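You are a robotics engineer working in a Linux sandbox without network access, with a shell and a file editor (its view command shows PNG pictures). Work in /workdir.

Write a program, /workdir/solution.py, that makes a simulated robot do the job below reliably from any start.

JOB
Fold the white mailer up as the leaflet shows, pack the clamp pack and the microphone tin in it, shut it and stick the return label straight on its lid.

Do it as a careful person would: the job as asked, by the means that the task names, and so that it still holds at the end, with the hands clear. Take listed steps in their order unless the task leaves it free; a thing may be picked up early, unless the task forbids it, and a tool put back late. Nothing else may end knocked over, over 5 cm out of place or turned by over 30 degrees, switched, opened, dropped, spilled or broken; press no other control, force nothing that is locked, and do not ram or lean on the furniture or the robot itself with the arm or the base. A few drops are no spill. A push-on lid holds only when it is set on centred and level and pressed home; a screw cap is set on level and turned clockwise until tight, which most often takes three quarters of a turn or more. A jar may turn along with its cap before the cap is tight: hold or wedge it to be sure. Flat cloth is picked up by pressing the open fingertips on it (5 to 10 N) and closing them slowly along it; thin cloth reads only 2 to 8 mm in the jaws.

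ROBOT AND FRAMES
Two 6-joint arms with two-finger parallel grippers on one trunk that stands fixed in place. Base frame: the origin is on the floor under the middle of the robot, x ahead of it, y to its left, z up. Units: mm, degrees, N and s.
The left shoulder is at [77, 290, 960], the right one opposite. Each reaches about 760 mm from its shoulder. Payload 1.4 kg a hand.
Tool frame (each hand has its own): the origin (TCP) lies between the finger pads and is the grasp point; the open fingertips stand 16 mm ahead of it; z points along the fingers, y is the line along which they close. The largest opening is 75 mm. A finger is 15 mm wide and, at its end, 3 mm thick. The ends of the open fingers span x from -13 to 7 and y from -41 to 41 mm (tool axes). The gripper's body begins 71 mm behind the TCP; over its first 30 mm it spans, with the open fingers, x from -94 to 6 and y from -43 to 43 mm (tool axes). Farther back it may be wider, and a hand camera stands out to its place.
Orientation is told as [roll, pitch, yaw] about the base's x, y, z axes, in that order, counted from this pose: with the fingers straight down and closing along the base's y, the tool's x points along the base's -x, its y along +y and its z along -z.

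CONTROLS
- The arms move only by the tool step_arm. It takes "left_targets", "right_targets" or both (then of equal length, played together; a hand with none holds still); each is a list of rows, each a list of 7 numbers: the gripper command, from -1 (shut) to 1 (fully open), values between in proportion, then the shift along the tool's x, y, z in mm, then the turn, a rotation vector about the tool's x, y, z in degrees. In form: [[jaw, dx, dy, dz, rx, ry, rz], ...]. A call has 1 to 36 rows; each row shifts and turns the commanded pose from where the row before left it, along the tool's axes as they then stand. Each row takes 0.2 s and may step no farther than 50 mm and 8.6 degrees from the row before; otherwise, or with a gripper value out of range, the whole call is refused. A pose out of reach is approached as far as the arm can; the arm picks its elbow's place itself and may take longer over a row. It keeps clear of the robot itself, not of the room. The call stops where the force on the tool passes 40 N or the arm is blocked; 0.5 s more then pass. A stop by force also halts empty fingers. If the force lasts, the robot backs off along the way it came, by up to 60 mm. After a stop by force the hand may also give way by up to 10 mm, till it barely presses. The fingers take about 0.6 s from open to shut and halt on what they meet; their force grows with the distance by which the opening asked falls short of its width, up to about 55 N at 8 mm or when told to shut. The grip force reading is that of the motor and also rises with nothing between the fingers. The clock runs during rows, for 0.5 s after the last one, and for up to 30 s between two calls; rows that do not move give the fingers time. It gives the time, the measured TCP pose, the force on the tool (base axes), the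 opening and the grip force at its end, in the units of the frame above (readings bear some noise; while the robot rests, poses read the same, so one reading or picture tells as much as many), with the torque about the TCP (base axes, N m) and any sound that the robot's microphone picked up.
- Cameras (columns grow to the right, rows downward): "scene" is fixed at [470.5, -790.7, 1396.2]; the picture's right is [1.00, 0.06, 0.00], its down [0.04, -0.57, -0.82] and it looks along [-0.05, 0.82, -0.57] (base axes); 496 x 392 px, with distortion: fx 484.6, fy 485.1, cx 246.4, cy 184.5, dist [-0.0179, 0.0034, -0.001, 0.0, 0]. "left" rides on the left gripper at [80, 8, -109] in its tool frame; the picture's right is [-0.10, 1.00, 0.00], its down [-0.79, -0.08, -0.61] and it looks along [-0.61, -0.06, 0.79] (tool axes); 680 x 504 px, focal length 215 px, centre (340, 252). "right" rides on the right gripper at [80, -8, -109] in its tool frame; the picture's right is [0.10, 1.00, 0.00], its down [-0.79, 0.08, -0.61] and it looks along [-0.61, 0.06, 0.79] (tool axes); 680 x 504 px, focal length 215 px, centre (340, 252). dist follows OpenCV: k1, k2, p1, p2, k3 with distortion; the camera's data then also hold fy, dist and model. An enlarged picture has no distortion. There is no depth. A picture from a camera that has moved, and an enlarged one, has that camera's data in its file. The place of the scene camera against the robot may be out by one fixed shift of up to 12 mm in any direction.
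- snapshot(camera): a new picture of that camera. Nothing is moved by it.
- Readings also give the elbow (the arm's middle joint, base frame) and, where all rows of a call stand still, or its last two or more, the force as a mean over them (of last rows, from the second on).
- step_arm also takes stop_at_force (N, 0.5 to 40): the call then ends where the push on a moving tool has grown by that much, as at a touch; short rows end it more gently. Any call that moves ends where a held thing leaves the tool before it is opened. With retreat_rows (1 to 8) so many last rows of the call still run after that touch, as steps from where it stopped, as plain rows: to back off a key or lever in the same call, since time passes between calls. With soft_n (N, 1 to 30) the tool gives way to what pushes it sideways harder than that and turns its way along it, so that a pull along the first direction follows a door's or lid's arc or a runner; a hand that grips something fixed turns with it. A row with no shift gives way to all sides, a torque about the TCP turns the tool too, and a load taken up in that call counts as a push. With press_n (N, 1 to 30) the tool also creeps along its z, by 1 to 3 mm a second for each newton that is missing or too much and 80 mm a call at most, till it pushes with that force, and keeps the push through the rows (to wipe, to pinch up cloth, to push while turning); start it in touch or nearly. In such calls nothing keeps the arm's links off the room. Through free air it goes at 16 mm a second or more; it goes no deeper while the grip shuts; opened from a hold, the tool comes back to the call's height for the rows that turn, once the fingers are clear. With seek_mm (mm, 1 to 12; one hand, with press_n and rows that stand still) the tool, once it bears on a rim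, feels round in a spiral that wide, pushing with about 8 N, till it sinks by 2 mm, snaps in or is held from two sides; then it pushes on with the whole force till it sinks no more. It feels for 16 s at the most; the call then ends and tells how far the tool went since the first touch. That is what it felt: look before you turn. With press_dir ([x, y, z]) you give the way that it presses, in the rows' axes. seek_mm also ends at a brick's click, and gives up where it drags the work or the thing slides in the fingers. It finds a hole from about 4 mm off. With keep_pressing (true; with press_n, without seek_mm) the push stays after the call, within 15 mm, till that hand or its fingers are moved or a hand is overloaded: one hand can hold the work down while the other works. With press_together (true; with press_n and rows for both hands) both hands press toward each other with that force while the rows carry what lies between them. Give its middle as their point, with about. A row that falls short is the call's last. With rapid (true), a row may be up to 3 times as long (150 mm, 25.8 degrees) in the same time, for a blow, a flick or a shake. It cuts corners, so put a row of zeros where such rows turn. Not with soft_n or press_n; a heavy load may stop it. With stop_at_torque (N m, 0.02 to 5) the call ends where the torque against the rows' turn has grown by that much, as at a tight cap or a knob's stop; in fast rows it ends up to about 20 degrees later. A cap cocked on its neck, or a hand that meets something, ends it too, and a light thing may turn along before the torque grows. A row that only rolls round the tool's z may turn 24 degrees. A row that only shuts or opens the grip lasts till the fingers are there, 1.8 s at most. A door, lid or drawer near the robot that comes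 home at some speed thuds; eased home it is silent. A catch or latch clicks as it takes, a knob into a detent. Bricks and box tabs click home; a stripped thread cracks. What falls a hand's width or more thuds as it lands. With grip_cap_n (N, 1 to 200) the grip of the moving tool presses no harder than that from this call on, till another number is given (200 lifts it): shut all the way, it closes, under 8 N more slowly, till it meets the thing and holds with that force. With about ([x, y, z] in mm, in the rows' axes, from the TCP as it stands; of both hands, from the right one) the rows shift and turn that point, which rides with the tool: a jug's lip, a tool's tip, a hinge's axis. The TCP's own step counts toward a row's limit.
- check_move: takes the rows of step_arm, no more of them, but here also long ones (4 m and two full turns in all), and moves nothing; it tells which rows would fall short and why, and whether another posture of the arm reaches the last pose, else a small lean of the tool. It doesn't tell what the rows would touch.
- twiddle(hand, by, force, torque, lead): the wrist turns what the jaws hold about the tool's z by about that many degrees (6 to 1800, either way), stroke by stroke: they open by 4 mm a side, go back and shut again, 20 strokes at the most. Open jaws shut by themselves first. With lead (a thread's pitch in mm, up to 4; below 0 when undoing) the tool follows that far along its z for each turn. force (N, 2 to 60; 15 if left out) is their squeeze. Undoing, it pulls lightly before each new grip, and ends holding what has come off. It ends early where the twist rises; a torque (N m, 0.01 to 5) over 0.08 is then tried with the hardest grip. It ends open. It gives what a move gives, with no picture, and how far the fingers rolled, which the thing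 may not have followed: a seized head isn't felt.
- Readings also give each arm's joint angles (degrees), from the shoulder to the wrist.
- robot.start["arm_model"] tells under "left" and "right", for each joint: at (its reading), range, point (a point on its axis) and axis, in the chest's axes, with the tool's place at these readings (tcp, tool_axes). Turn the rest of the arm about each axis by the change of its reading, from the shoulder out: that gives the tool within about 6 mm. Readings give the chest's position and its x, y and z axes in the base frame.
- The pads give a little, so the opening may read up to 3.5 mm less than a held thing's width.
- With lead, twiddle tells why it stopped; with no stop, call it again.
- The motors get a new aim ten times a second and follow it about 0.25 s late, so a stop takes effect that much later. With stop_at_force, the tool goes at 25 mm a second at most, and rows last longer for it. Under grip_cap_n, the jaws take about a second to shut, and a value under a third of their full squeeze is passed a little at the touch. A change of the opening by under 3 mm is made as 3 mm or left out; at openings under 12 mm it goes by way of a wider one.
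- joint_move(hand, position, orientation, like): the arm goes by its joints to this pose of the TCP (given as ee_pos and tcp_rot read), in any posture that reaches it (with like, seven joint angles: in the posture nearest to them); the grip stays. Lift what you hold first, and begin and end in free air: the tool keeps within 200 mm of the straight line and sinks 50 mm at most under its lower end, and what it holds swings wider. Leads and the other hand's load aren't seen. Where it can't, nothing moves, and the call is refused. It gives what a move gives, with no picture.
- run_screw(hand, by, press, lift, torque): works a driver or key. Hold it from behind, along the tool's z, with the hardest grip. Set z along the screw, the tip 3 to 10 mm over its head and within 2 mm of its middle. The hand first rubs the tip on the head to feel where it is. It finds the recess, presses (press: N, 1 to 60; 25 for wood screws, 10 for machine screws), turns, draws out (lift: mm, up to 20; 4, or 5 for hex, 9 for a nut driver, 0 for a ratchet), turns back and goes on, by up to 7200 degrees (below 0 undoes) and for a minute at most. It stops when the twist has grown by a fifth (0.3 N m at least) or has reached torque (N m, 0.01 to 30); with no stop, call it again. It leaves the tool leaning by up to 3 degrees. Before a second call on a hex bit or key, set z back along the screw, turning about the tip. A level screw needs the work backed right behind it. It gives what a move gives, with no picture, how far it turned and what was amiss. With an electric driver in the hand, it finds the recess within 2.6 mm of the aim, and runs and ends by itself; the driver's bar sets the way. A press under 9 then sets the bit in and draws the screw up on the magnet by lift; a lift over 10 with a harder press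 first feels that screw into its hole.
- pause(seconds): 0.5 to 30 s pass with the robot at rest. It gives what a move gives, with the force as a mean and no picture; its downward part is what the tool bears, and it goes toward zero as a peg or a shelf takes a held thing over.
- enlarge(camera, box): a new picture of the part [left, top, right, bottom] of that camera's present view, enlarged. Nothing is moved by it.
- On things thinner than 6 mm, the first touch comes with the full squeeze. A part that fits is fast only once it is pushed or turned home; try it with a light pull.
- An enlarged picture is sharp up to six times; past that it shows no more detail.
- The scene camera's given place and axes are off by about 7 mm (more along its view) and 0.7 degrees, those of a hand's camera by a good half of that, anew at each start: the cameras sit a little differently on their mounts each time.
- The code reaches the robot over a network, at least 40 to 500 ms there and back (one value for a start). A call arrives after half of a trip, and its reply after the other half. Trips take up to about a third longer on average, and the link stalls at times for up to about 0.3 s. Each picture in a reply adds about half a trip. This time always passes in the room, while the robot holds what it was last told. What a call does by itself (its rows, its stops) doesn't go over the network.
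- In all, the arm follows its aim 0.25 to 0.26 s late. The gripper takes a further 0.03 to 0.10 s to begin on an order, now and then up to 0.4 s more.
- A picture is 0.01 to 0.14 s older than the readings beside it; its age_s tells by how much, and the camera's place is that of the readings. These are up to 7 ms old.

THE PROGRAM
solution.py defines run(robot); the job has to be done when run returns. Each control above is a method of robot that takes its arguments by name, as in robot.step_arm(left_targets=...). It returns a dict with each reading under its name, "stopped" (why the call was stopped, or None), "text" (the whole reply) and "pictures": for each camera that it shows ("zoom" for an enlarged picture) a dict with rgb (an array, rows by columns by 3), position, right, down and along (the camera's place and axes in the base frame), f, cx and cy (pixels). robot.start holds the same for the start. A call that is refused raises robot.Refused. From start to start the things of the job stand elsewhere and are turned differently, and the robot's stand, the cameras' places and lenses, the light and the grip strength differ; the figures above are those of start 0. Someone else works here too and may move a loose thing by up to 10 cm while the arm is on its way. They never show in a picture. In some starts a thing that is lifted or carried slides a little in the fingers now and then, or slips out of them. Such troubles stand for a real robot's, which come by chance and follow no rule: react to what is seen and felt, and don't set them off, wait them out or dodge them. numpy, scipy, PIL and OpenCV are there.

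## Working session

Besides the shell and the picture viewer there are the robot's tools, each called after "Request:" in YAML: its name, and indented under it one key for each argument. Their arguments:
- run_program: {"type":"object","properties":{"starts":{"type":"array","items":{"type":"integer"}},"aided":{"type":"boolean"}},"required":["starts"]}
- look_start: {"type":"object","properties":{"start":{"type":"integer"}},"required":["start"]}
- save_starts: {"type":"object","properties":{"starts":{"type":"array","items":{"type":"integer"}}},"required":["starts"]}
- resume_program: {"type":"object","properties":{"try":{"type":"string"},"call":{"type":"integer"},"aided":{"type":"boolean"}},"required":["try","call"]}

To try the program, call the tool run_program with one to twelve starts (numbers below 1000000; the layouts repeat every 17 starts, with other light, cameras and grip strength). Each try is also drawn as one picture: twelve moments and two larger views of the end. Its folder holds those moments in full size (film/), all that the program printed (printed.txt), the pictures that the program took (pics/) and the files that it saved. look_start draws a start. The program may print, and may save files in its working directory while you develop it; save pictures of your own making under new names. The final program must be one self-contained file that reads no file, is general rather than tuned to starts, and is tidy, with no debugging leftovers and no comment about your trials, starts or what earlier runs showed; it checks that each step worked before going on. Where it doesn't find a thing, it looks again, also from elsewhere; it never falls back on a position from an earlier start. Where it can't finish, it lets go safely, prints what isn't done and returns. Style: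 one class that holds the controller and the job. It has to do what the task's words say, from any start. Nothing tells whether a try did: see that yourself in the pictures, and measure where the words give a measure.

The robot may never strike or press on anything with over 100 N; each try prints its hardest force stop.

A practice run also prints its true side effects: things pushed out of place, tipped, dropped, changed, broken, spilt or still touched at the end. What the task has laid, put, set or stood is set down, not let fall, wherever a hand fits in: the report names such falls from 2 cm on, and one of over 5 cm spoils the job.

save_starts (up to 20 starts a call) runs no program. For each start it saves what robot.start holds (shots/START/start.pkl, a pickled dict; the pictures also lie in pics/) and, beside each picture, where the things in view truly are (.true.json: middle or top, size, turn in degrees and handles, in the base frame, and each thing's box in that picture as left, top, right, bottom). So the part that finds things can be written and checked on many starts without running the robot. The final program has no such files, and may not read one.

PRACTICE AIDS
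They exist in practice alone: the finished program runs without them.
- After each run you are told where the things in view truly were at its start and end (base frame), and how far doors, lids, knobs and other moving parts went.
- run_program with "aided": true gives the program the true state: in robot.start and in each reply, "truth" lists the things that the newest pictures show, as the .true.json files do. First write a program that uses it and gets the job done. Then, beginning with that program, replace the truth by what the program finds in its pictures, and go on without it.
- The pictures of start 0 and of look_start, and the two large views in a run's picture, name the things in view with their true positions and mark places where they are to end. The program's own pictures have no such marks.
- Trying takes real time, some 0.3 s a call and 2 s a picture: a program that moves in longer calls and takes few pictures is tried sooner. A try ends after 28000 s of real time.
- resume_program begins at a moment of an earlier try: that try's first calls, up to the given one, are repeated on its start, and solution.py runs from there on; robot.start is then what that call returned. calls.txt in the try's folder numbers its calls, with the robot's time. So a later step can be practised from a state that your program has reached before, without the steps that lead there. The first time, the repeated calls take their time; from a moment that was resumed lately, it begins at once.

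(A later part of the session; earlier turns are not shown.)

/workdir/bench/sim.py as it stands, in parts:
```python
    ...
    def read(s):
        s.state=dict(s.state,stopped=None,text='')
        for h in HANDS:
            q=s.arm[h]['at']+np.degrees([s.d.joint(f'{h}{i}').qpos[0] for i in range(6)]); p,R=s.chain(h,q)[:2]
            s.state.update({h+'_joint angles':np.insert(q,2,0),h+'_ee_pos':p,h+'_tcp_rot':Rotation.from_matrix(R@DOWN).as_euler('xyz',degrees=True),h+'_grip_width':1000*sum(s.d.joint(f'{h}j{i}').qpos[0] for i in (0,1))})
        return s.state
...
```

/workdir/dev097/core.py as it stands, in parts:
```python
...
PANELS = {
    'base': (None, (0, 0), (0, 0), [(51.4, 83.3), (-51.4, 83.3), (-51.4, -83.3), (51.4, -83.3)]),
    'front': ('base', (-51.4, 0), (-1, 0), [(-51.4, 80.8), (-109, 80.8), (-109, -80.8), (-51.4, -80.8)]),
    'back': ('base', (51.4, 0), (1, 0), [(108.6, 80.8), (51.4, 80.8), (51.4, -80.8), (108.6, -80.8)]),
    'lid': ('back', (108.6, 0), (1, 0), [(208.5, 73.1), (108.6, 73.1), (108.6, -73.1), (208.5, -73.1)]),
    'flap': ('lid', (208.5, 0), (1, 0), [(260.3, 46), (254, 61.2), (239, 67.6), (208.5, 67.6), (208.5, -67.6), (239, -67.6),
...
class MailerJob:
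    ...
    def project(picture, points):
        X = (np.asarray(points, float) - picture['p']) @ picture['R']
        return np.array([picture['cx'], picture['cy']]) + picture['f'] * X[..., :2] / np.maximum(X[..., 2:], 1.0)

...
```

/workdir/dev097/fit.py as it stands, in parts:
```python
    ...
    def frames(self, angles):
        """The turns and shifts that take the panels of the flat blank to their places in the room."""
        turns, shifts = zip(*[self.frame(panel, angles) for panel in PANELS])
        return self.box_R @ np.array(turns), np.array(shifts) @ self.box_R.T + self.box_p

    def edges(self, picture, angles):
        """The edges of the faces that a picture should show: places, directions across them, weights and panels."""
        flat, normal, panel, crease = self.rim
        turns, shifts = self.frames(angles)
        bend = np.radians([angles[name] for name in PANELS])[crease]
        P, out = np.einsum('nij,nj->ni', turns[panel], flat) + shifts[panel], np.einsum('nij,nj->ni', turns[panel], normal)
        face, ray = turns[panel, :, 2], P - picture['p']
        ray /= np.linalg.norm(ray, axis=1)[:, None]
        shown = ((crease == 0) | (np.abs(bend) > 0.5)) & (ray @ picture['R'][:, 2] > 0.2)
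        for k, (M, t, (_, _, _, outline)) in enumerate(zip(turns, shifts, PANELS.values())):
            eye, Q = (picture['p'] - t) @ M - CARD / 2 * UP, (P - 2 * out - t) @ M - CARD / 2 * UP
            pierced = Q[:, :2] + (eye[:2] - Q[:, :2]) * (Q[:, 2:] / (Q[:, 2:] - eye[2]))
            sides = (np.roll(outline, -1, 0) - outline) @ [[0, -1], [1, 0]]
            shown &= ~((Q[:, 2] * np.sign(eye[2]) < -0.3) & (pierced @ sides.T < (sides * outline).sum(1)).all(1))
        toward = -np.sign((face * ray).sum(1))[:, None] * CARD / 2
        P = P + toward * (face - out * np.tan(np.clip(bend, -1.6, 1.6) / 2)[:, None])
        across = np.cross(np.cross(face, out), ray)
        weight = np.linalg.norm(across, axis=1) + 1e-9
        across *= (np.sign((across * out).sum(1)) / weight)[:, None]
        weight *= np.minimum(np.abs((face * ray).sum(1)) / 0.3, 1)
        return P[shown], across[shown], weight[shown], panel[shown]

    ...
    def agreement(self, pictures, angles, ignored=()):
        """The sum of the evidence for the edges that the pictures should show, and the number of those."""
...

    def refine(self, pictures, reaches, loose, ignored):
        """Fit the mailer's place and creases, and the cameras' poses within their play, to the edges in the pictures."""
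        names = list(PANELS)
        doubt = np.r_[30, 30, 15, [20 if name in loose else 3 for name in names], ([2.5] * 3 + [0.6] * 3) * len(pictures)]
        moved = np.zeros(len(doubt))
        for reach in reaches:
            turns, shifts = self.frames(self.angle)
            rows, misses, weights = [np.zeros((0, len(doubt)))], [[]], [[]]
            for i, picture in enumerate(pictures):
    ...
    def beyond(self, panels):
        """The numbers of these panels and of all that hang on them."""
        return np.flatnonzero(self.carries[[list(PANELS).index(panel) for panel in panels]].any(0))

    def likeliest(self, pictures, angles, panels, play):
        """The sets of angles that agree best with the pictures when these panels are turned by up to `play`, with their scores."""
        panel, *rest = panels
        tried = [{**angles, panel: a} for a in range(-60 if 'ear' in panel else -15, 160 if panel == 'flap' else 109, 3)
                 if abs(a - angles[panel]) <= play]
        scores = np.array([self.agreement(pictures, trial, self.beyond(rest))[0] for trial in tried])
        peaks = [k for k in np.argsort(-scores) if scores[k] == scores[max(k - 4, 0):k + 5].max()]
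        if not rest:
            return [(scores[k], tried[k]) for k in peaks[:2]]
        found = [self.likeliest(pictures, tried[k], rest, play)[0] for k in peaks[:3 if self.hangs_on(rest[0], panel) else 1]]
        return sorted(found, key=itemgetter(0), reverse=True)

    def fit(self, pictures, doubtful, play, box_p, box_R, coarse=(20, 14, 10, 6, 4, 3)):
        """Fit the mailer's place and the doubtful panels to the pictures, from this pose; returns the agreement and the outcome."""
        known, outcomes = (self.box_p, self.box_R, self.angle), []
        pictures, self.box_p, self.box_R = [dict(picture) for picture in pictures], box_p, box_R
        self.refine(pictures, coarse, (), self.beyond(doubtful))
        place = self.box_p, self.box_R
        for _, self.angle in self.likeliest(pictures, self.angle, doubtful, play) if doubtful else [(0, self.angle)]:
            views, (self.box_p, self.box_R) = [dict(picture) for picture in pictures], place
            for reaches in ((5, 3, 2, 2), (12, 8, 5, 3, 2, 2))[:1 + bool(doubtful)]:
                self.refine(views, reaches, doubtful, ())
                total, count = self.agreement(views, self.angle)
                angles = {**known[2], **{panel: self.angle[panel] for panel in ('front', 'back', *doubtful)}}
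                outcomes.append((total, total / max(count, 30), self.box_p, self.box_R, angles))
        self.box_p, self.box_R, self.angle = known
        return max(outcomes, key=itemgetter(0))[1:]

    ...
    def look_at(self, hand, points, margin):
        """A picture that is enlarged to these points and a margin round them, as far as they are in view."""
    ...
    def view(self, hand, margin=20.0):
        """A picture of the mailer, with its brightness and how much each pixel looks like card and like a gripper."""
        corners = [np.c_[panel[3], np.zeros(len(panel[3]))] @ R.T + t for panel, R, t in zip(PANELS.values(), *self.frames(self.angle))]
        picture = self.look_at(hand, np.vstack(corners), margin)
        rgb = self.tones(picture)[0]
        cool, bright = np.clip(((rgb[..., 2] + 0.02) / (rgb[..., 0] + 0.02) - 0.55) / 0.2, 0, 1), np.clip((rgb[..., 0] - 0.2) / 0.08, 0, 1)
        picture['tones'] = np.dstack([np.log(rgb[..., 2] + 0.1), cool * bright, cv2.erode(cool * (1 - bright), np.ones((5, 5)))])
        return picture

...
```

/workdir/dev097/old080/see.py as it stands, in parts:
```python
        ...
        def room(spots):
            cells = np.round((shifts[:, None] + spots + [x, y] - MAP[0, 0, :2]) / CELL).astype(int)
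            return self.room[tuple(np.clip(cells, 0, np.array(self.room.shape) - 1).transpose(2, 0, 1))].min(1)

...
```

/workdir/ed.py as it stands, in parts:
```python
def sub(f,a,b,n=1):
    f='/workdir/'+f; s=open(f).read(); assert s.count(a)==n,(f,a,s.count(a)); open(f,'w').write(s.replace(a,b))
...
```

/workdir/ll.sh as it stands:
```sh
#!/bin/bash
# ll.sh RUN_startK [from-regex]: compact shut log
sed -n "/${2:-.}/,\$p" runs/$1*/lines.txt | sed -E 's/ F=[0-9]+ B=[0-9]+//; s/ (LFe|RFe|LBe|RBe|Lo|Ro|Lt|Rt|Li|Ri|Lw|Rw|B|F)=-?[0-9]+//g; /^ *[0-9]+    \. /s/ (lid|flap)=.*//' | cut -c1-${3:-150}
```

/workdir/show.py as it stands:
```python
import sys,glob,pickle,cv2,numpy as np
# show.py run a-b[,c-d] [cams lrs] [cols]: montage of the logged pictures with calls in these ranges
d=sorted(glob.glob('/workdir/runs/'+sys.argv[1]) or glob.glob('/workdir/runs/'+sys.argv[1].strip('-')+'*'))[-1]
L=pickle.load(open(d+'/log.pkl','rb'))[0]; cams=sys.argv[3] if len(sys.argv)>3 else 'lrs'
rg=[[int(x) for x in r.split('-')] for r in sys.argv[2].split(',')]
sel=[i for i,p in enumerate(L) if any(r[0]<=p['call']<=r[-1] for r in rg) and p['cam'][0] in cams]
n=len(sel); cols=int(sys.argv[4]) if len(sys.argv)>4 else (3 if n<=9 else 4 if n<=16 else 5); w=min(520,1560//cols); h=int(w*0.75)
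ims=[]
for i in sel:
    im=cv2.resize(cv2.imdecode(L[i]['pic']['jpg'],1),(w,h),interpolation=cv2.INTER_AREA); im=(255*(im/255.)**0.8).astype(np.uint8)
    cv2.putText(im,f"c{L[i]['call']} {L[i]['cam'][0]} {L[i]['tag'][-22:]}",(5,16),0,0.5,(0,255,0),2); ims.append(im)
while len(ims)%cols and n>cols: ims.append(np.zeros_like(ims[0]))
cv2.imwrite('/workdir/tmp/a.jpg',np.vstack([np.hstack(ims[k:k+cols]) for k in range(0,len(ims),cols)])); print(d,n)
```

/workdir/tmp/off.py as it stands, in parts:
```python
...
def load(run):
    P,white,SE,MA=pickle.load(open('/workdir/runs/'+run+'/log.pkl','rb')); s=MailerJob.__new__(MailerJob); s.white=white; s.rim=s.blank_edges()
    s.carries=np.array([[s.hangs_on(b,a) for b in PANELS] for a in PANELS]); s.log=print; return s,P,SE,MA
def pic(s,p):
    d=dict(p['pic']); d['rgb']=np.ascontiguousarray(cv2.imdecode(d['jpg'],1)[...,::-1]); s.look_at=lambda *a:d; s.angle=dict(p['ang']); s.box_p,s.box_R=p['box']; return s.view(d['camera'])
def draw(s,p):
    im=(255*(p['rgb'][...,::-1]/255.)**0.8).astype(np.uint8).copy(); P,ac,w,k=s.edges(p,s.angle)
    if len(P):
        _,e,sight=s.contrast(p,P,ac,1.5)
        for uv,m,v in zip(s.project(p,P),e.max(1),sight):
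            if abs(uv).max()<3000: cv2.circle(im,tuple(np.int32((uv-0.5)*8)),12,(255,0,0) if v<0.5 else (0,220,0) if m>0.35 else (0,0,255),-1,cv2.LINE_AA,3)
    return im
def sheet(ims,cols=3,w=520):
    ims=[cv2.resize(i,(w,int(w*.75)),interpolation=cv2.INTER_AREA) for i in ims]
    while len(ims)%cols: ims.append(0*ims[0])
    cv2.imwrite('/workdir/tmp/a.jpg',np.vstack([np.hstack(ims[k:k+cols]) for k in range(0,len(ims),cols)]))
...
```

View /workdir/tmp/a.jpg

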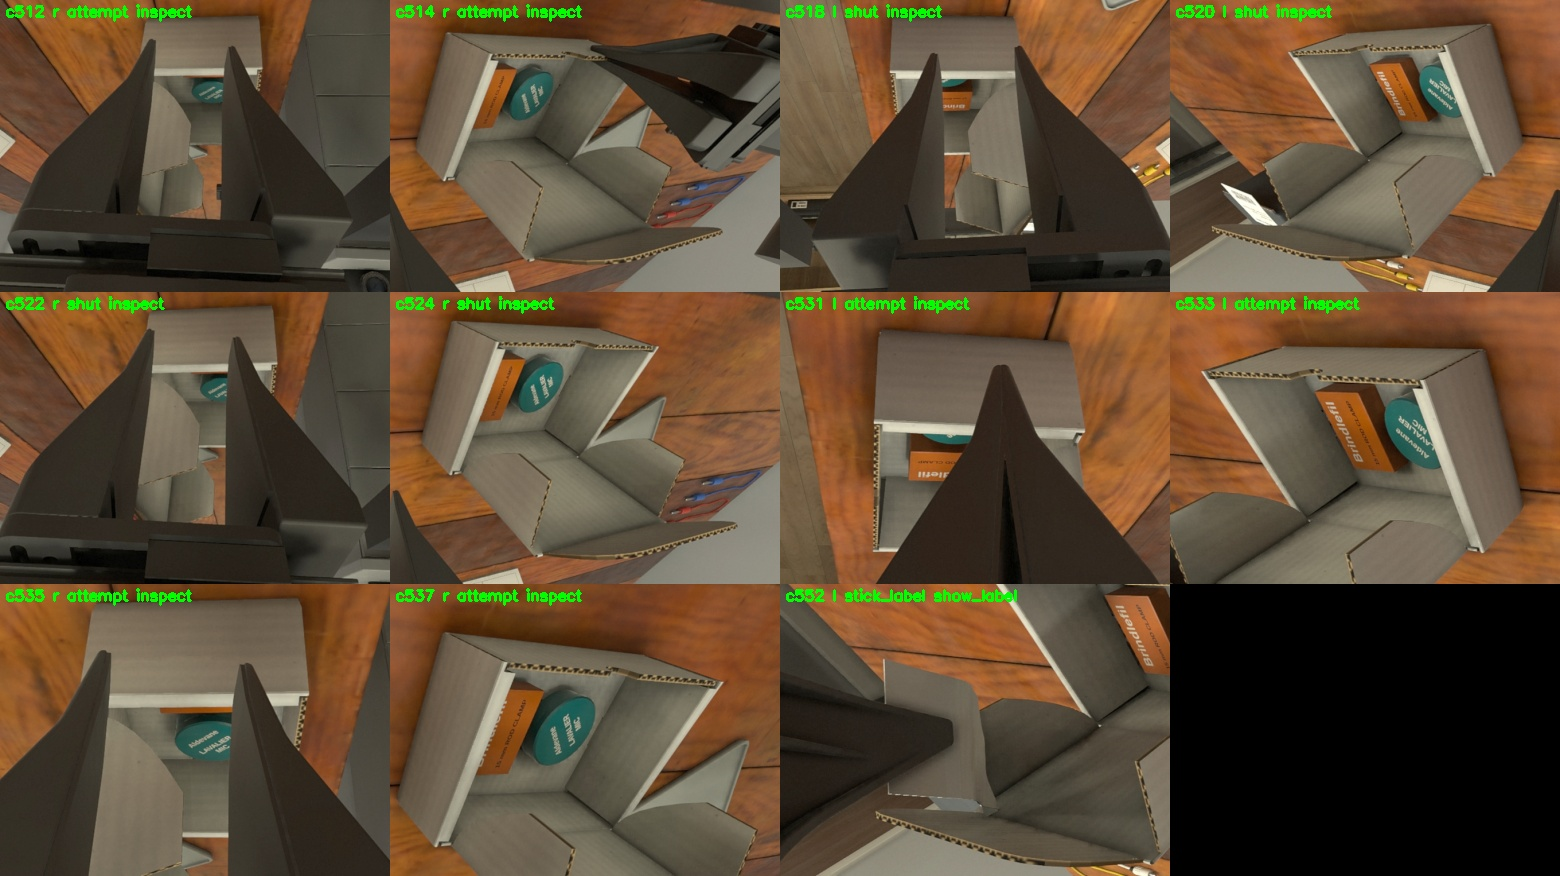

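```bash
cd /workdir && cat tmp/bench.py; ls runs | tail -60 | tr '\n' ' '
```

```text
# bench.py 'runs glob' 'old=>new;;old=>new' ... : refit the logged views with variants of the code
import os; os.environ['OMP_NUM_THREADS']=os.environ['OPENBLAS_NUM_THREADS']='1'
import sys,glob,multiprocessing as mp
base=open('/workdir/tmp/off.py').read()
src=''.join(open('/workdir/dev/'+f).read() for f in ('core.py','see.py','fit.py','things.py','fold.py','job.py','devtools.py'))+'\nMARK=""\n'
import time
def one(a):
    run,var=a; t=src
    for r in filter(None,var.split(';;')):
        o,n=r.split('=>'); assert o in t,o; t=t.replace(o,n)
    G={}; exec(t,G); exec(base.split('\n',3)[3],G); G['cv2'].setNumThreads(1); np=G['np']
    s,P,SE,MA=G['load'](run); out=[]
    for k,e in enumerate(SE):
        if e['pics'][-1]>=len(P) or P[e['pics'][0]]['gauge'] is None: continue
        T,m=G['truth'](P,e['pics'])
        if m is None or m[0][2]<700 or (e['ang']['back']<60 and k%3): continue
        if np.linalg.norm(m[0][:2]-e['box'][0][:2])>20 or (os.environ.get('D') and os.environ['D'] not in e['doubt']): continue
        ps=[G['pic'](s,P[i]) for i in e['pics']]; s.box_p,s.box_R=e['box']; s.angle=dict(e['ang']); s.search=lambda *a:[(s.box_p,s.box_R)]; s.view=lambda h,*a:[p for p in ps if p['camera']==h][0]; s.log=lambda *a:0
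        try: s.see(ps,*e['doubt'],play=e.get('play',180))
        except RuntimeError: pass
        q=s.quality; del s.view
        d=s.local(m[0]); out.append((run,P[e['pics'][-1]]['call'],e['ang']['back']>60,q,d[0],d[1],(m[1]-G['turn_of'](s.box_R)[2]+90)%180-90,[(G['SHORT'][k],round(s.angle[k]),round(T[k]['now'])) for k in e['doubt'] if k in T]))
    return out
if __name__=='__main__':
    import numpy as np
    runs=[os.path.basename(d) for g in sys.argv[1].split(',') for d in sorted(glob.glob('/workdir/runs/'+g))]
    for var in sys.argv[2:]:
        with mp.Pool(2) as p: R=sum(p.map(one,[(r,var) for r in runs],1),[])
        print('VAR',var[:100])
        for up in sorted({r[2] for r in R}):
            X=np.array([r[3:7] for r in R if r[2]==up]); A=[abs(a-b) for r in R if r[2]==up for _,a,b in r[7]]
            print('  up' if up else '  flat',len(X),'q %.2f p10 %.2f'%(X[:,0].mean(),np.percentile(X[:,0],10)),'rms',np.sqrt((X[:,1:]**2).mean(0)).round(2),'max',np.abs(X[:,1:]).max(0).round(1),'ang med %.1f >8: %d/%d'%(np.median(A),sum(a>8 for a in A),len(A)))
        if os.environ.get('V'):
            for r in R:
                if max(abs(r[4]),abs(r[5]))>4.5 or any(abs(a-b)>8 for _,a,b in r[7]): print('   ',r[0],r[1],'%.2f %.0f %.0f %.0f'%r[3:7],r[7])
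081_start21 081_start33 082_start102 082_start104 082_start106 082_start112 082_start118 083_start119 083_start121 083_start123 083_start126 083_start129 084_start136 084_start137 084_start139 084_start141 084_start142 084_start144 085_start137 086_start137 087_start137 088_start137 089_start137 090_start137 091_start137 092_start137 093_start138 093_start140 093_start146 093_start148 093_start149 093_start152 094_start140 095_start140 096_start140 097_start145 097_start147 097_start157 097_start163 097_start165 097_start169 098_start157 098_start161 098_start163 098_start166 098_start168 098_start169 099_start163 100_start163 100_start166 100_start168 100_start169 101_start173 101_start174 101_start176 101_start177 101_start180 101_start184 101_start185 101_start186 
```

```bash
cd /workdir && cp dev/fit.py tmp/fit_101.py && python3 - <<'E'
from ed import *
sub('dev/fit.py',"""    def edges(self, picture, angles):""","""    def corners(self, angles):
        \"\"\"The corners of each panel in the room.\"\"\"
        return [np.c_[panel[3], np.zeros(len(panel[3]))] @ R.T + t for panel, R, t in zip(PANELS.values(), *self.frames(angles))]

    def edges(self, picture, angles):""")
sub('dev/fit.py',"""        corners = [np.c_[panel[3], np.zeros(len(panel[3]))] @ R.T + t for panel, R, t in zip(PANELS.values(), *self.frames(self.angle))]
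        picture = self.look_at(hand, np.vstack(corners), margin)
""","""        picture = self.look_at(hand, np.vstack(self.corners(self.angle)), margin)
""")
sub('dev/fit.py',"""    def refine(self, pictures""","""    def cover(self, pictures, angles, ignored=()):
        \"\"\"How much more card than wood the pictures show where the panels should be, in the units of the edges' evidence.\"\"\"
        total, corners = 0, [c for k, c in enumerate(self.corners(angles)) if k not in ignored]
        for picture in pictures:
            _, card, dark = np.moveaxis(picture['tones'][2::4, 2::4], 2, 0)
            shape = np.zeros(card.shape, np.uint8)
            for outline in corners:
                cv2.fillPoly(shape, [np.int32(np.clip(self.project(picture, outline) / 4, -1e4, 1e4))], 1)
            total += (shape * (2 * card + dark - 1)).sum() * (4 * np.linalg.norm(picture['p'] - self.box_p) / picture['f']) ** 2 / 1000
        return total

    def refine(self, pictures""")
sub('dev/fit.py',"scores = np.array([self.agreement(pictures, trial, self.beyond(rest))[0] for trial in tried])",
"ignored = self.beyond(rest)\n        scores = np.array([self.agreement(pictures, trial, ignored)[0] + self.cover(pictures, trial, ignored) for trial in tried])")
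sub('dev/fit.py',"outcomes.append((total, total / max(count, 30)","outcomes.append((total + self.cover(views, self.angle), total / max(count, 30)")
E
cat tmp/off.py | head -30; time V=1 D=lid python3 tmp/bench.py '093*,097*,101*' '/ 1000
        return total=>/ 1e9
        return total' '' '/ 1000
        return total=>/ 3000
        return total' 2>&1 | cut -c1-150
```

```text
# offline helpers for logs since 081
import sys,glob
exec(''.join(open('/workdir/dev/'+f).read() for f in ('core.py','see.py','fit.py','things.py','fold.py','job.py','devtools.py'))+'\nMARK=""\n')
def load(run):
    P,white,SE,MA=pickle.load(open('/workdir/runs/'+run+'/log.pkl','rb')); s=MailerJob.__new__(MailerJob); s.white=white; s.rim=s.blank_edges()
    s.carries=np.array([[s.hangs_on(b,a) for b in PANELS] for a in PANELS]); s.log=print; return s,P,SE,MA
def pic(s,p):
    d=dict(p['pic']); d['rgb']=np.ascontiguousarray(cv2.imdecode(d['jpg'],1)[...,::-1]); s.look_at=lambda *a:d; s.angle=dict(p['ang']); s.box_p,s.box_R=p['box']; return s.view(d['camera'])
def draw(s,p):
    im=(255*(p['rgb'][...,::-1]/255.)**0.8).astype(np.uint8).copy(); P,ac,w,k=s.edges(p,s.angle)
    if len(P):
        _,e,sight=s.contrast(p,P,ac,1.5)
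        for uv,m,v in zip(s.project(p,P),e.max(1),sight):
            if abs(uv).max()<3000: cv2.circle(im,tuple(np.int32((uv-0.5)*8)),12,(255,0,0) if v<0.5 else (0,220,0) if m>0.35 else (0,0,255),-1,cv2.LINE_AA,3)
    return im
def sheet(ims,cols=3,w=520):
    ims=[cv2.resize(i,(w,int(w*.75)),interpolation=cv2.INTER_AREA) for i in ims]
    while len(ims)%cols: ims.append(0*ims[0])
    cv2.imwrite('/workdir/tmp/a.jpg',np.vstack([np.hstack(ims[k:k+cols]) for k in range(0,len(ims),cols)]))
def truth(P,idx):
    T={}
    for i in idx: T.update({plain(t['name']):t for t in P[i]['truth'] or []})
    g=P[idx[0]]; d,t=g['gauge']; m=T.get('white mailer')
    return T,(None if m is None else (turn(z=d)@np.array(m['centre'])+t, m['yaw']+90+d))
VAR / 1000
        return total=>/ 1e9
        return total
  up 174 q 0.31 p10 0.25 rms [2.96 3.55 1.02] max [14.2 16.7  9.8] ang med 1.0 >8: 44/262
    093_start138 564 0.24 -1 -7 1 [('lid', 48, 45), ('flap', 112, 112)]
    093_start138 570 0.27 2 -7 0 [('lid', 62, 54), ('flap', 113, 115)]
    093_start138 572 0.34 -1 -0 1 [('lid', 59, 59), ('flap', 103, 115)]
    093_start138 574 0.30 -0 -6 1 [('lid', 66, 63), ('flap', 98, 114)]
    093_start138 576 0.35 0 -2 2 [('lid', 66, 64), ('flap', 99, 111)]
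    093_start148 554 0.26 -3 -5 1 [('lid', 44, 43), ('flap', 109, 111)]
    093_start148 560 0.30 -6 -10 1 [('lid', 52, 53), ('flap', 113, 116)]
    093_start148 562 0.32 -9 -8 0 [('lid', 53, 57), ('flap', 112, 114)]
    093_start148 564 0.25 0 -6 2 [('lid', 52, 61), ('flap', 129, 112)]
    093_start148 568 0.36 -2 -2 1 [('lid', 70, 72), ('flap', 95, 105)]
    093_start148 584 0.35 -0 -1 0 [('lid', 92, 91), ('flap', 97, 88)]
    093_start149 542 0.29 -2 0 -0 [('lid', 43, 42), ('flap', 45, 110)]
    093_start149 584 0.32 -4 -13 1 [('lid', 57, 53), ('flap', 105, 111)]
    093_start149 586 0.30 -1 -9 2 [('lid', 63, 57), ('flap', 106, 110)]
    093_start149 590 0.31 -0 -10 1 [('lid', 76, 68), ('flap', 106, 105)]
    093_start149 644 0.33 1 -6 -0 []
    097_start145 560 0.25 -6 -11 1 [('lid', 48, 44), ('flap', 112, 114)]
    097_start145 564 0.34 -7 -2 1 [('lid', 41, 43), ('flap', 117, 119)]
    097_start145 569 0.26 1 1 1 [('lid', 88, 56), ('flap', 90, 117)]
    097_start145 571 0.29 2 0 2 [('lid', 89, 58), ('flap', 123, 114)]
    097_start145 573 0.32 -1 -1 1 [('lid', 89, 70), ('flap', 112, 107)]
    097_start147 580 0.25 -5 -6 0 [('lid', 44, 45), ('flap', 130, 115)]
    097_start147 582 0.25 -3 -6 0 [('lid', 45, 42), ('flap', 120, 120)]
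    097_start147 584 0.28 -9 -8 0 [('lid', 38, 41), ('flap', 117, 120)]
    097_start147 589 0.28 2 1 0 [('lid', 90, 54), ('flap', 94, 122)]
    097_start147 591 0.29 2 -2 0 [('lid', 92, 59), ('flap', 85, 118)]
    097_start147 608 0.37 -0 -1 0 [('lid', 92, 91), ('flap', 97, 88)]
    097_start157 586 0.32 -5 -4 1 [('lid', 50, 51), ('flap', 112, 114)]
    097_start157 588 0.27 -9 -17 0 [('lid', 57, 56), ('flap', 106, 112)]
    097_start157 590 0.26 -0 -1 1 [('lid', 88, 59), ('flap', 91, 110)]
    097_start157 592 0.31 1 -0 1 [('lid', 88, 65), ('flap', 94, 106)]
    097_start163 690 0.32 -8 -3 1 [('lid', 35, 39), ('flap', 119, 121)]
    097_start163 697 0.29 3 0 1 [('lid', 90, 57), ('flap', 94, 118)]
    097_start163 699 0.28 1 -1 1 [('lid', 91, 66), ('flap', 97, 115)]
    097_start165 570 0.35 -4 -5 0 [('lid', 49, 50), ('flap', 112, 114)]
    097_start165 572 0.30 -9 -12 0 [('lid', 52, 55), ('flap', 109, 113)]
    097_start165 575 0.29 1 -4 -0 [('lid', 60, 59), ('flap', 100, 110)]
    097_start165 577 0.32 3 1 0 [('lid', 86, 72), ('flap', 93, 103)]
    097_start169 766 0.27 -2 1 0 [('lid', 48, 46), ('flap', 127, 117)]
    097_start169 768 0.30 -5 -2 1 [('lid', 48, 48), ('flap', 114, 116)]
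    097_start169 770 0.34 -7 -3 1 [('lid', 47, 50), ('flap', 113, 115)]
    097_start169 774 0.32 1 -1 1 [('lid', 58, 58), ('flap', 100, 120)]
    097_start169 776 0.26 2 -8 1 [('lid', 67, 60), ('flap', 93, 119)]
    101_start173 573 0.26 -0 -1 0 [('lid', 90, -1)]
    101_start176 582 0.20 1 -5 -1 [('lid', 48, 42), ('flap', 107, 106)]
    101_start176 589 0.26 -6 -3 0 [('lid', 51, 52), ('flap', 110, 111)]
    101_start176 591 0.24 -0 -3 0 [('lid', 59, 55), ('flap', 104, 123)]
    101_start176 593 0.28 -0 -6 -0 [('lid', 65, 59), ('flap', 102, 122)]
    101_start176 595 0.26 1 -7 -0 [('lid', 68, 62), ('flap', 119, 120)]
    101_start176 597 0.35 1 -1 1 [('lid', 67, 65), ('flap', 99, 116)]
    101_start176 650 0.31 2 -5 -0 []
    101_start177 557 0.22 -1 -5 0 [('lid', 29, 28), ('flap', 102, 103)]
    101_start177 568 0.32 -6 -3 1 [('lid', 49, 52), ('flap', 116, 117)]
    101_start177 570 0.27 -10 -7 1 [('lid', 51, 56), ('flap', 113, 116)]
    101_start177 572 0.30 -6 -3 1 [('lid', 53, 59), ('flap', 113, 114)]
    101_start177 574 0.35 -1 -3 1 [('lid', 65, 66), ('flap', 99, 110)]
    101_start184 568 0.24 1 -5 1 [('lid', 50, 49), ('flap', 128, 132)]
    101_start184 571 0.18 -14 -7 10 [('lid', 53, 58), ('flap', 117, 130)]
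    101_start184 573 0.24 1 -2 1 [('lid', 88, 66), ('flap', 141, 130)]
    101_start185 579 0.35 -5 -5 1 [('lid', 43, 47), ('flap', 115, 116)]
    101_start185 583 0.35 -6 -3 1 [('lid', 49, 54), ('flap', 113, 113)]
    101_start185 587 0.29 3 -0 2 [('lid', 89, 62), ('flap', 99, 109)]
    101_start185 589 0.33 -2 -2 1 [('lid', 74, 72), ('flap', 92, 103)]
    101_start185 644 0.31 0 -5 -0 []
VAR 
  up 174 q 0.31 p10 0.24 rms [3.13 3.71 1.02] max [13.8 16.7  9.9] ang med 1.5 >8: 42/262
    093_start138 562 0.24 0 -8 0 [('lid', 44, 40), ('flap', 111, 112)]
    093_start138 564 0.24 -1 -7 1 [('lid', 48, 45), ('flap', 112, 112)]
    093_start138 570 0.24 7 -1 1 [('lid', 64, 54), ('flap', 115, 115)]
    093_start138 572 0.34 -1 -0 1 [('lid', 59, 59), ('flap', 103, 115)]
    093_start138 574 0.30 -0 -6 1 [('lid', 66, 63), ('flap', 98, 114)]
    093_start138 576 0.35 0 -2 2 [('lid', 66, 64), ('flap', 99, 111)]
    093_start148 552 0.23 -1 1 -0 [('lid', 41, 40), ('flap', 61, 109)]
    093_start148 554 0.26 -3 -5 1 [('lid', 44, 43), ('flap', 109, 111)]
    093_start148 560 0.30 -6 -10 1 [('lid', 52, 53), ('flap', 113, 116)]
    093_start148 562 0.32 -9 -8 0 [('lid', 53, 57), ('flap', 112, 114)]
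    093_start148 564 0.25 0 -6 2 [('lid', 52, 61), ('flap', 129, 112)]
    093_start148 568 0.36 -2 -2 1 [('lid', 70, 72), ('flap', 95, 105)]
    093_start148 584 0.35 -0 -1 0 [('lid', 92, 91), ('flap', 97, 88)]
    093_start149 542 0.29 -2 0 -0 [('lid', 43, 42), ('flap', 45, 110)]
    093_start149 584 0.32 -4 -13 1 [('lid', 57, 53), ('flap', 105, 111)]
    093_start149 586 0.30 -1 -9 2 [('lid', 63, 57), ('flap', 106, 110)]
    093_start149 588 0.30 2 -8 1 [('lid', 63, 59), ('flap', 97, 109)]
    093_start149 590 0.31 -0 -10 1 [('lid', 76, 68), ('flap', 106, 105)]
    093_start149 644 0.33 1 -6 -0 []
    097_start145 560 0.25 -6 -11 1 [('lid', 48, 44), ('flap', 112, 114)]
    097_start145 564 0.34 -7 -2 1 [('lid', 41, 43), ('flap', 117, 119)]
    097_start145 571 0.29 2 0 2 [('lid', 89, 58), ('flap', 123, 114)]
    097_start145 573 0.32 -1 -1 1 [('lid', 89, 70), ('flap', 112, 107)]
    097_start147 580 0.25 -5 -6 0 [('lid', 44, 45), ('flap', 130, 115)]
    097_start147 582 0.25 -3 -6 0 [('lid', 45, 42), ('flap', 120, 120)]
    097_start147 584 0.28 -9 -8 0 [('lid', 38, 41), ('flap', 117, 120)]
    097_start147 589 0.33 5 -1 0 [('lid', 55, 54), ('flap', 122, 122)]
    097_start147 591 0.29 2 -2 0 [('lid', 92, 59), ('flap', 85, 118)]
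    097_start147 608 0.37 -0 -1 0 [('lid', 92, 91), ('flap', 97, 88)]
    097_start157 586 0.32 -5 -4 1 [('lid', 50, 51), ('flap', 112, 114)]
    097_start157 588 0.27 -9 -17 0 [('lid', 57, 56), ('flap', 106, 112)]
    097_start157 590 0.26 0 -0 1 [('lid', 88, 59), ('flap', 94, 110)]
    097_start157 592 0.31 1 0 1 [('lid', 88, 65), ('flap', 90, 106)]
    097_start163 690 0.32 -8 -3 1 [('lid', 35, 39), ('flap', 119, 121)]
    097_start163 697 0.29 3 0 1 [('lid', 90, 57), ('flap', 94, 118)]
    097_start163 699 0.28 1 -1 1 [('lid', 91, 66), ('flap', 97, 115)]
    097_start165 570 0.35 -4 -5 0 [('lid', 49, 50), ('flap', 112, 114)]
    097_start165 572 0.30 -9 -12 0 [('lid', 52, 55), ('flap', 109, 113)]
    097_start165 575 0.29 1 -4 -0 [('lid', 60, 59), ('flap', 100, 110)]
    097_start165 577 0.32 3 1 0 [('lid', 86, 72), ('flap', 93, 103)]
    097_start169 766 0.28 -8 -7 0 [('lid', 45, 46), ('flap', 114, 117)]
    097_start169 768 0.30 -5 -2 1 [('lid', 48, 48), ('flap', 114, 116)]
    097_start169 770 0.34 -7 -3 1 [('lid', 47, 50), ('flap', 113, 115)]
    097_start169 774 0.32 1 -1 1 [('lid', 58, 58), ('flap', 100, 120)]
    097_start169 776 0.26 2 -8 1 [('lid', 67, 60), ('flap', 93, 119)]
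    101_start176 582 0.20 1 -5 -1 [('lid', 48, 42), ('flap', 107, 106)]
    101_start176 589 0.26 -6 -3 0 [('lid', 51, 52), ('flap', 110, 111)]
    101_start176 591 0.24 -0 -3 0 [('lid', 59, 55), ('flap', 104, 123)]
    101_start176 593 0.25 1 -6 -0 [('lid', 65, 59), ('flap', 121, 122)]
    101_start176 595 0.26 1 -7 -0 [('lid', 68, 62), ('flap', 119, 120)]
    101_start176 597 0.35 1 -1 1 [('lid', 67, 65), ('flap', 99, 116)]
    101_start176 650 0.31 2 -5 -0 []
    101_start177 557 0.18 -2 1 0 [('lid', 39, 28), ('flap', 99, 103)]
    101_start177 561 0.22 -1 -0 1 [('lid', 40, 38), ('flap', 69, 112)]
    101_start177 568 0.32 -6 -3 1 [('lid', 49, 52), ('flap', 116, 117)]
    101_start177 570 0.27 -10 -7 1 [('lid', 51, 56), ('flap', 113, 116)]
    101_start177 572 0.26 -7 -9 1 [('lid', 55, 59), ('flap', 112, 114)]
    101_start177 574 0.35 -1 -3 1 [('lid', 65, 66), ('flap', 99, 110)]
    101_start184 560 0.27 1 -3 -2 [('lid', 29, 26), ('flap', 94, 133)]
    101_start184 566 0.27 2 -5 0 [('lid', 41, 44), ('flap', 126, 132)]
    101_start184 568 0.24 1 -5 1 [('lid', 50, 49), ('flap', 128, 132)]
    101_start184 571 0.19 -14 -6 10 [('lid', 51, 58), ('flap', 118, 130)]
    101_start184 573 0.26 -4 -3 1 [('lid', 61, 66), ('flap', 113, 130)]
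    101_start185 579 0.35 -5 -5 1 [('lid', 43, 47), ('flap', 115, 116)]
    101_start185 581 0.34 -5 -4 0 [('lid', 46, 50), ('flap', 114, 115)]
    101_start185 583 0.35 -6 -3 1 [('lid', 49, 54), ('flap', 113, 113)]
    101_start185 587 0.29 3 -0 2 [('lid', 89, 62), ('flap', 99, 109)]
    101_start185 589 0.33 -2 -2 1 [('lid', 74, 72), ('flap', 92, 103)]
    101_start185 644 0.31 0 -5 -0 []
VAR / 1000
        return total=>/ 3000
        return total
  up 174 q 0.31 p10 0.25 rms [2.97 3.58 1.02] max [14.2 16.7  9.8] ang med 2.0 >8: 44/262
    093_start138 564 0.24 -1 -7 1 [('lid', 48, 45), ('flap', 112, 112)]
    093_start138 570 0.27 2 -7 0 [('lid', 62, 54), ('flap', 113, 115)]
    093_start138 572 0.34 -1 -0 1 [('lid', 59, 59), ('flap', 103, 115)]
    093_start138 574 0.30 -0 -6 1 [('lid', 66, 63), ('flap', 98, 114)]
    093_start138 576 0.35 0 -2 2 [('lid', 66, 64), ('flap', 99, 111)]
    093_start148 554 0.26 -3 -5 1 [('lid', 44, 43), ('flap', 109, 111)]
    093_start148 560 0.30 -6 -10 1 [('lid', 52, 53), ('flap', 113, 116)]
    093_start148 562 0.32 -9 -8 0 [('lid', 53, 57), ('flap', 112, 114)]
    093_start148 564 0.25 0 -6 2 [('lid', 52, 61), ('flap', 129, 112)]
    093_start148 568 0.36 -2 -2 1 [('lid', 70, 72), ('flap', 95, 105)]
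    093_start148 584 0.35 -0 -1 0 [('lid', 92, 91), ('flap', 97, 88)]
    093_start149 542 0.29 -2 0 -0 [('lid', 43, 42), ('flap', 45, 110)]
    093_start149 584 0.32 -4 -13 1 [('lid', 57, 53), ('flap', 105, 111)]
    093_start149 586 0.30 -1 -9 2 [('lid', 63, 57), ('flap', 106, 110)]
    093_start149 588 0.30 2 -8 1 [('lid', 63, 59), ('flap', 97, 109)]
    093_start149 590 0.31 -0 -10 1 [('lid', 76, 68), ('flap', 106, 105)]
    093_start149 644 0.33 1 -6 -0 []
    097_start145 560 0.25 -6 -11 1 [('lid', 48, 44), ('flap', 112, 114)]
    097_start145 564 0.34 -7 -2 1 [('lid', 41, 43), ('flap', 117, 119)]
    097_start145 571 0.29 2 0 2 [('lid', 89, 58), ('flap', 123, 114)]
    097_start145 573 0.32 -1 -1 1 [('lid', 89, 70), ('flap', 112, 107)]
    097_start147 580 0.25 -5 -6 0 [('lid', 44, 45), ('flap', 130, 115)]
    097_start147 582 0.25 -3 -6 0 [('lid', 45, 42), ('flap', 120, 120)]
    097_start147 584 0.28 -9 -8 0 [('lid', 38, 41), ('flap', 117, 120)]
    097_start147 589 0.28 2 1 0 [('lid', 90, 54), ('flap', 94, 122)]
    097_start147 591 0.29 2 -2 0 [('lid', 92, 59), ('flap', 85, 118)]
    097_start147 608 0.37 -0 -1 0 [('lid', 92, 91), ('flap', 97, 88)]
    097_start157 586 0.32 -5 -4 1 [('lid', 50, 51), ('flap', 112, 114)]
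    097_start157 588 0.27 -9 -17 0 [('lid', 57, 56), ('flap', 106, 112)]
    097_start157 590 0.26 -0 -1 1 [('lid', 88, 59), ('flap', 91, 110)]
    097_start157 592 0.31 1 -0 1 [('lid', 88, 65), ('flap', 94, 106)]
    097_start163 690 0.32 -8 -3 1 [('lid', 35, 39), ('flap', 119, 121)]
    097_start163 697 0.29 3 0 1 [('lid', 90, 57), ('flap', 94, 118)]
    097_start163 699 0.28 1 -1 1 [('lid', 91, 66), ('flap', 97, 115)]
    097_start165 570 0.35 -4 -5 0 [('lid', 49, 50), ('flap', 112, 114)]
    097_start165 572 0.30 -9 -12 0 [('lid', 52, 55), ('flap', 109, 113)]
    097_start165 575 0.29 1 -4 -0 [('lid', 60, 59), ('flap', 100, 110)]
    097_start165 577 0.32 3 1 0 [('lid', 86, 72), ('flap', 93, 103)]
    097_start169 766 0.27 -2 1 0 [('lid', 48, 46), ('flap', 127, 117)]
    097_start169 768 0.30 -5 -2 1 [('lid', 48, 48), ('flap', 114, 116)]
    097_start169 770 0.34 -7 -3 1 [('lid', 47, 50), ('flap', 113, 115)]
    097_start169 774 0.32 1 -1 1 [('lid', 58, 58), ('flap', 100, 120)]
    097_start169 776 0.26 2 -8 1 [('lid', 67, 60), ('flap', 93, 119)]
    101_start173 573 0.26 -0 -1 0 [('lid', 90, -1)]
    101_start176 582 0.20 1 -5 -1 [('lid', 48, 42), ('flap', 107, 106)]
    101_start176 589 0.26 -6 -3 0 [('lid', 51, 52), ('flap', 110, 111)]
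    101_start176 591 0.24 -0 -3 0 [('lid', 59, 55), ('flap', 104, 123)]
    101_start176 593 0.28 -0 -6 -0 [('lid', 65, 59), ('flap', 102, 122)]
    101_start176 595 0.26 1 -7 -0 [('lid', 68, 62), ('flap', 119, 120)]
    101_start176 597 0.35 1 -1 1 [('lid', 67, 65), ('flap', 99, 116)]
    101_start176 650 0.31 2 -5 -0 []
    101_start177 557 0.18 -2 1 0 [('lid', 39, 28), ('flap', 99, 103)]
    101_start177 568 0.32 -6 -3 1 [('lid', 49, 52), ('flap', 116, 117)]
    101_start177 570 0.27 -10 -7 1 [('lid', 51, 56), ('flap', 113, 116)]
    101_start177 572 0.30 -6 -3 1 [('lid', 53, 59), ('flap', 113, 114)]
    101_start177 574 0.35 -1 -3 1 [('lid', 65, 66), ('flap', 99, 110)]
    101_start184 568 0.24 1 -5 1 [('lid', 50, 49), ('flap', 128, 132)]
    101_start184 571 0.18 -14 -7 10 [('lid', 53, 58), ('flap', 117, 130)]
    101_start184 573 0.24 1 -2 1 [('lid', 88, 66), ('flap', 141, 130)]
    101_start185 579 0.35 -5 -5 1 [('lid', 43, 47), ('flap', 115, 116)]
    101_start185 583 0.35 -6 -3 1 [('lid', 49, 54), ('flap', 113, 113)]
    101_start185 587 0.29 3 -0 2 [('lid', 89, 62), ('flap', 99, 109)]
    101_start185 589 0.33 -2 -2 1 [('lid', 74, 72), ('flap', 92, 103)]
    101_start185 644 0.31 0 -5 -0 []
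real	8m53.900s
user	17m9.717s
sys	0m1.159s
```

```bash
cd /workdir && cat > tmp/t1.py <<'E'
exec(open('/workdir/tmp/off.py').read())
s,P,SE,MA=load('101_start173')
e=[e for e in SE if P[e['pics'][-1]]['call']==524][0]
ps=[pic(s,P[i]) for i in e['pics']]; s.box_p,s.box_R=e['box']; s.angle=dict(e['ang']); print({k:round(v) for k,v in s.angle.items()})
s.refine(ps,(20,14,10,6,4,3),(),s.beyond(('lid',)))
ims=[]
for lid,flap in ((0,45),(90,88)):
    s.angle.update(lid=lid,flap=flap); v=[dict(p) for p in ps]; s.refine(v,(5,3,2,2),('lid','flap'),())
    print(lid,[np.round(s.agreement([p],s.angle),0) for p in v],[round(s.cover([p],s.angle)) for p in v]); ims+=[draw(s,p) for p in v]
sheet(ims,4,390)
E
python3 tmp/t1.py
```

```text
{'base': 0, 'front': 89, 'back': 88, 'lid': 0, 'flap': 71, 'left front ear': 89, 'left back ear': 89, 'left outer': 90, 'left top': 82, 'left inner': 98, 'left wing': 88, 'right front ear': 89, 'right back ear': 89, 'right outer': 87, 'right top': 82, 'right inner': 98, 'right wing': 88}
0 [array([ 21., 245.]), array([ 76., 335.]), array([ 43., 182.]), array([ 99., 349.])] [12, 37, 17, 47]
90 [array([ 26., 198.]), array([ 82., 257.]), array([ 38., 164.]), array([ 81., 239.])] [7, 18, 11, 26]
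```

View /workdir/tmp/a.jpg

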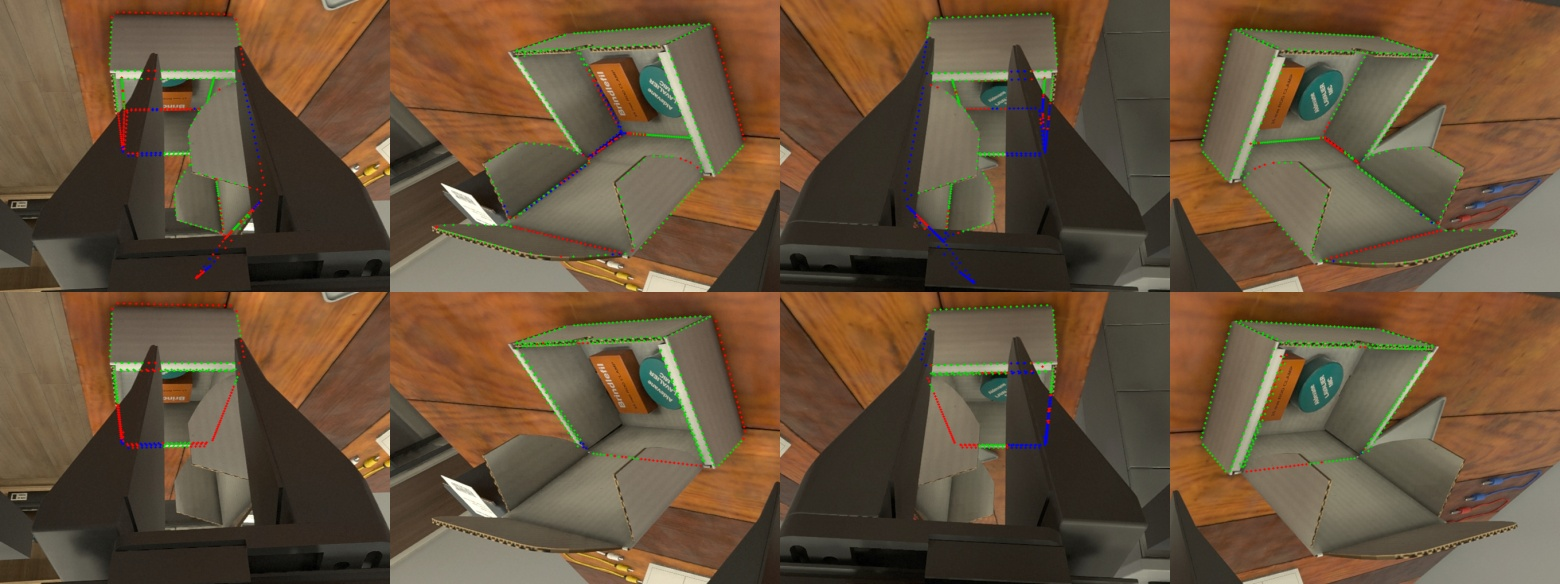

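```bash
cd /workdir && sed -i 's|\*\* 2 / 1000|** 2 / 600|' dev/fit.py && grep -n "/ 600" dev/fit.py | cut -c1-60 && (nohup python3 tmp/bench.py '101_start17[3467],101_start185' '/ 600
        return total=>/ 1e9
        return total' '' > tmp/bench1.txt 2>&1 &) ; ./ll.sh 101_start174 "> right outer" 200 | head -32
```

```text
86:            total += (shape * (2 * card + dark - 1)).sum(
383 > right outer @384,36,0 |box -1,-2,2 y0 t0
390   see q0.32 moved 1 err -1,-1,0 
392   match clamp pack 0.61 err [-4.5  4.2  8.5] true yaw -139 tilt 0
   find clamp pack 0.61 [542.  294.  760.5] 40
396   match clamp pack 0.75 err [-0.5 -0.8  8.5] true yaw -139 tilt 0
   refind 0.75 [ 4. -5.  0.] 1
400 picked L(166,253,8) d(-1,-1,-4) r(0,0,0) F(-3,1,1) w39 |box -1,-1,1 y0 t0
   ! 402 stopped in row 10 (left hand): the held thing left the tool; the commanded pose is now the measured one
403 carried L(-6,177,48) d(0,-2,2) r(-0,-1,-1) F(3,0,-1) w0 |box -1,-1,1 y0 t0
403 trouble in put_in: the clamp pack has slipped out of the fingers L(-6,177,48) d(0,-2,2) r(-0,-1,-1) F(3,0,-1) w0 R(-11,-210,137) d(1,0,-2) r(0,0,-0) F(-1,-0,2) w30 |box -1,-1,1 y0 t0
413   see q0.32 moved 1 err -0,-2,0 
413   match clamp pack 0.20 err [ -73.5 -178.7   12. ] true yaw -172 tilt 0
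413   match clamp pack 0.19 err [   1.3 -215.1   12. ] true yaw -172 tilt 0
   packed clamp pack 0.20 [-20.9  25.6  20. ]
415   match clamp pack 0.66 err [-4.9  7.5 12.5] true yaw -172 tilt 0
   find clamp pack 0.66 [430.  248.  760.5] 8
419   match clamp pack 0.46 err [-6.9  1.5 12.5] true yaw -172 tilt 0
   refind 0.46 [-2. -6.  0.] 0
419 trouble in put_in: the clamp pack has been moved L(47,212,50) d(-1,-1,-4) r(0,0,0) F(-2,1,1) w66 R(-8,-211,138) d(-1,1,-3) r(0,1,-0) F(1,-1,1) w55 |box -0,-2,1 y0 t0
427   see q0.32 moved 0 err -0,-2,0 
427   match clamp pack 0.20 err [ -73.8 -178.7   12. ] true yaw -172 tilt 0
427   match clamp pack 0.20 err [ -67.8 -177.3   12. ] true yaw -172 tilt 0
   packed clamp pack 0.20 [-20.8  25.6  20. ]
429   match clamp pack 0.66 err [-4.9  7.5 12.5] true yaw -172 tilt 0
   find clamp pack 0.66 [430.  248.  760.5] 8
434   match clamp pack 0.36 err [-0.9 10.5 12.5] true yaw -172 tilt 0
   refind 0.36 [4. 3. 0.] 0
434 trouble in put_in: the clamp pack has been moved L(48,212,50) d(-2,-3,-5) r(-0,1,-0) F(-1,1,1) w75 R(-9,-211,138) d(-1,1,-3) r(0,1,-0) F(0,0,1) w75 |box -0,-2,1 y0 t0
442   see q0.30 moved 0 err -0,-2,0 
442   match clamp pack 0.19 err [ -68. -179.   12.] true yaw -172 tilt 0
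442   match clamp pack 0.20 err [ -74.  -180.5   12. ] true yaw -172 tilt 0
   packed clamp pack 0.20 [-20.9  24.1  20. ]
```

```bash
cd /workdir && python3 show.py 101_start174 392-434 l 4; grep -h "picked\|slipped\|left the tool" runs/09[37]*/lines.txt runs/101*/lines.txt runs/08[34]*/lines.txt | grep -v "^ *! .*right" | cut -c1-90 | awk '{print}' | grep -n "left the tool\|slipped" | head -20
```

```text
/workdir/runs/101_start174 8
1:   ! 342 stopped in row 15 (left hand): the held thing left the tool; the commanded pose i
4:   ! 338 stopped in row 14 (left hand): the held thing left the tool; the commanded pose i
5:   ! 394 stopped in row 15 (left hand): the held thing left the tool; the commanded pose i
6:   ! 334 stopped in row 15 (left hand): the held thing left the tool; the commanded pose i
13:   ! 348 stopped in row 6 (left hand): the held thing left the tool; the commanded pose is
14:   ! 349 stopped in row 11 (left hand): the held thing left the tool; the commanded pose i
17:   ! 336 stopped in row 15 (left hand): the held thing left the tool; the commanded pose i
19:   ! 399 stopped in row 2 (left hand): the held thing left the tool; the commanded pose is
20:400 trouble in put_in: the clamp pack has slipped out of the fingers L(-7,177,48) d(1,-2,2
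23:   ! 432 stopped in row 5 (left hand): the held thing left the tool; the commanded pose is
24:   ! 433 stopped in row 5 (left hand): the held thing left the tool; the commanded pose is
25:   ! 434 stopped in row 6 (left hand): the held thing left the tool; the commanded pose is
26:   ! 436 stopped in row 1 (left hand): the held thing left the tool; the commanded pose is
27:   ! 443 stopped in row 2 (left hand): the held thing left the tool; the commanded pose is
28:   ! 444 stopped in row 1 (left hand): the held thing left the tool; the commanded pose is
31:   ! 353 stopped in row 5 (left hand): the held thing left the tool; the commanded pose is
34:   ! 493 stopped in row 15 (left hand): the held thing left the tool; the commanded pose i
37:   ! 334 stopped in row 4 (left hand): the held thing left the tool; the commanded pose is
40:   ! 334 stopped in row 15 (left hand): the held thing left the tool; the commanded pose i
42:   ! 402 stopped in row 10 (left hand): the held thing left the tool; the commanded pose i
```

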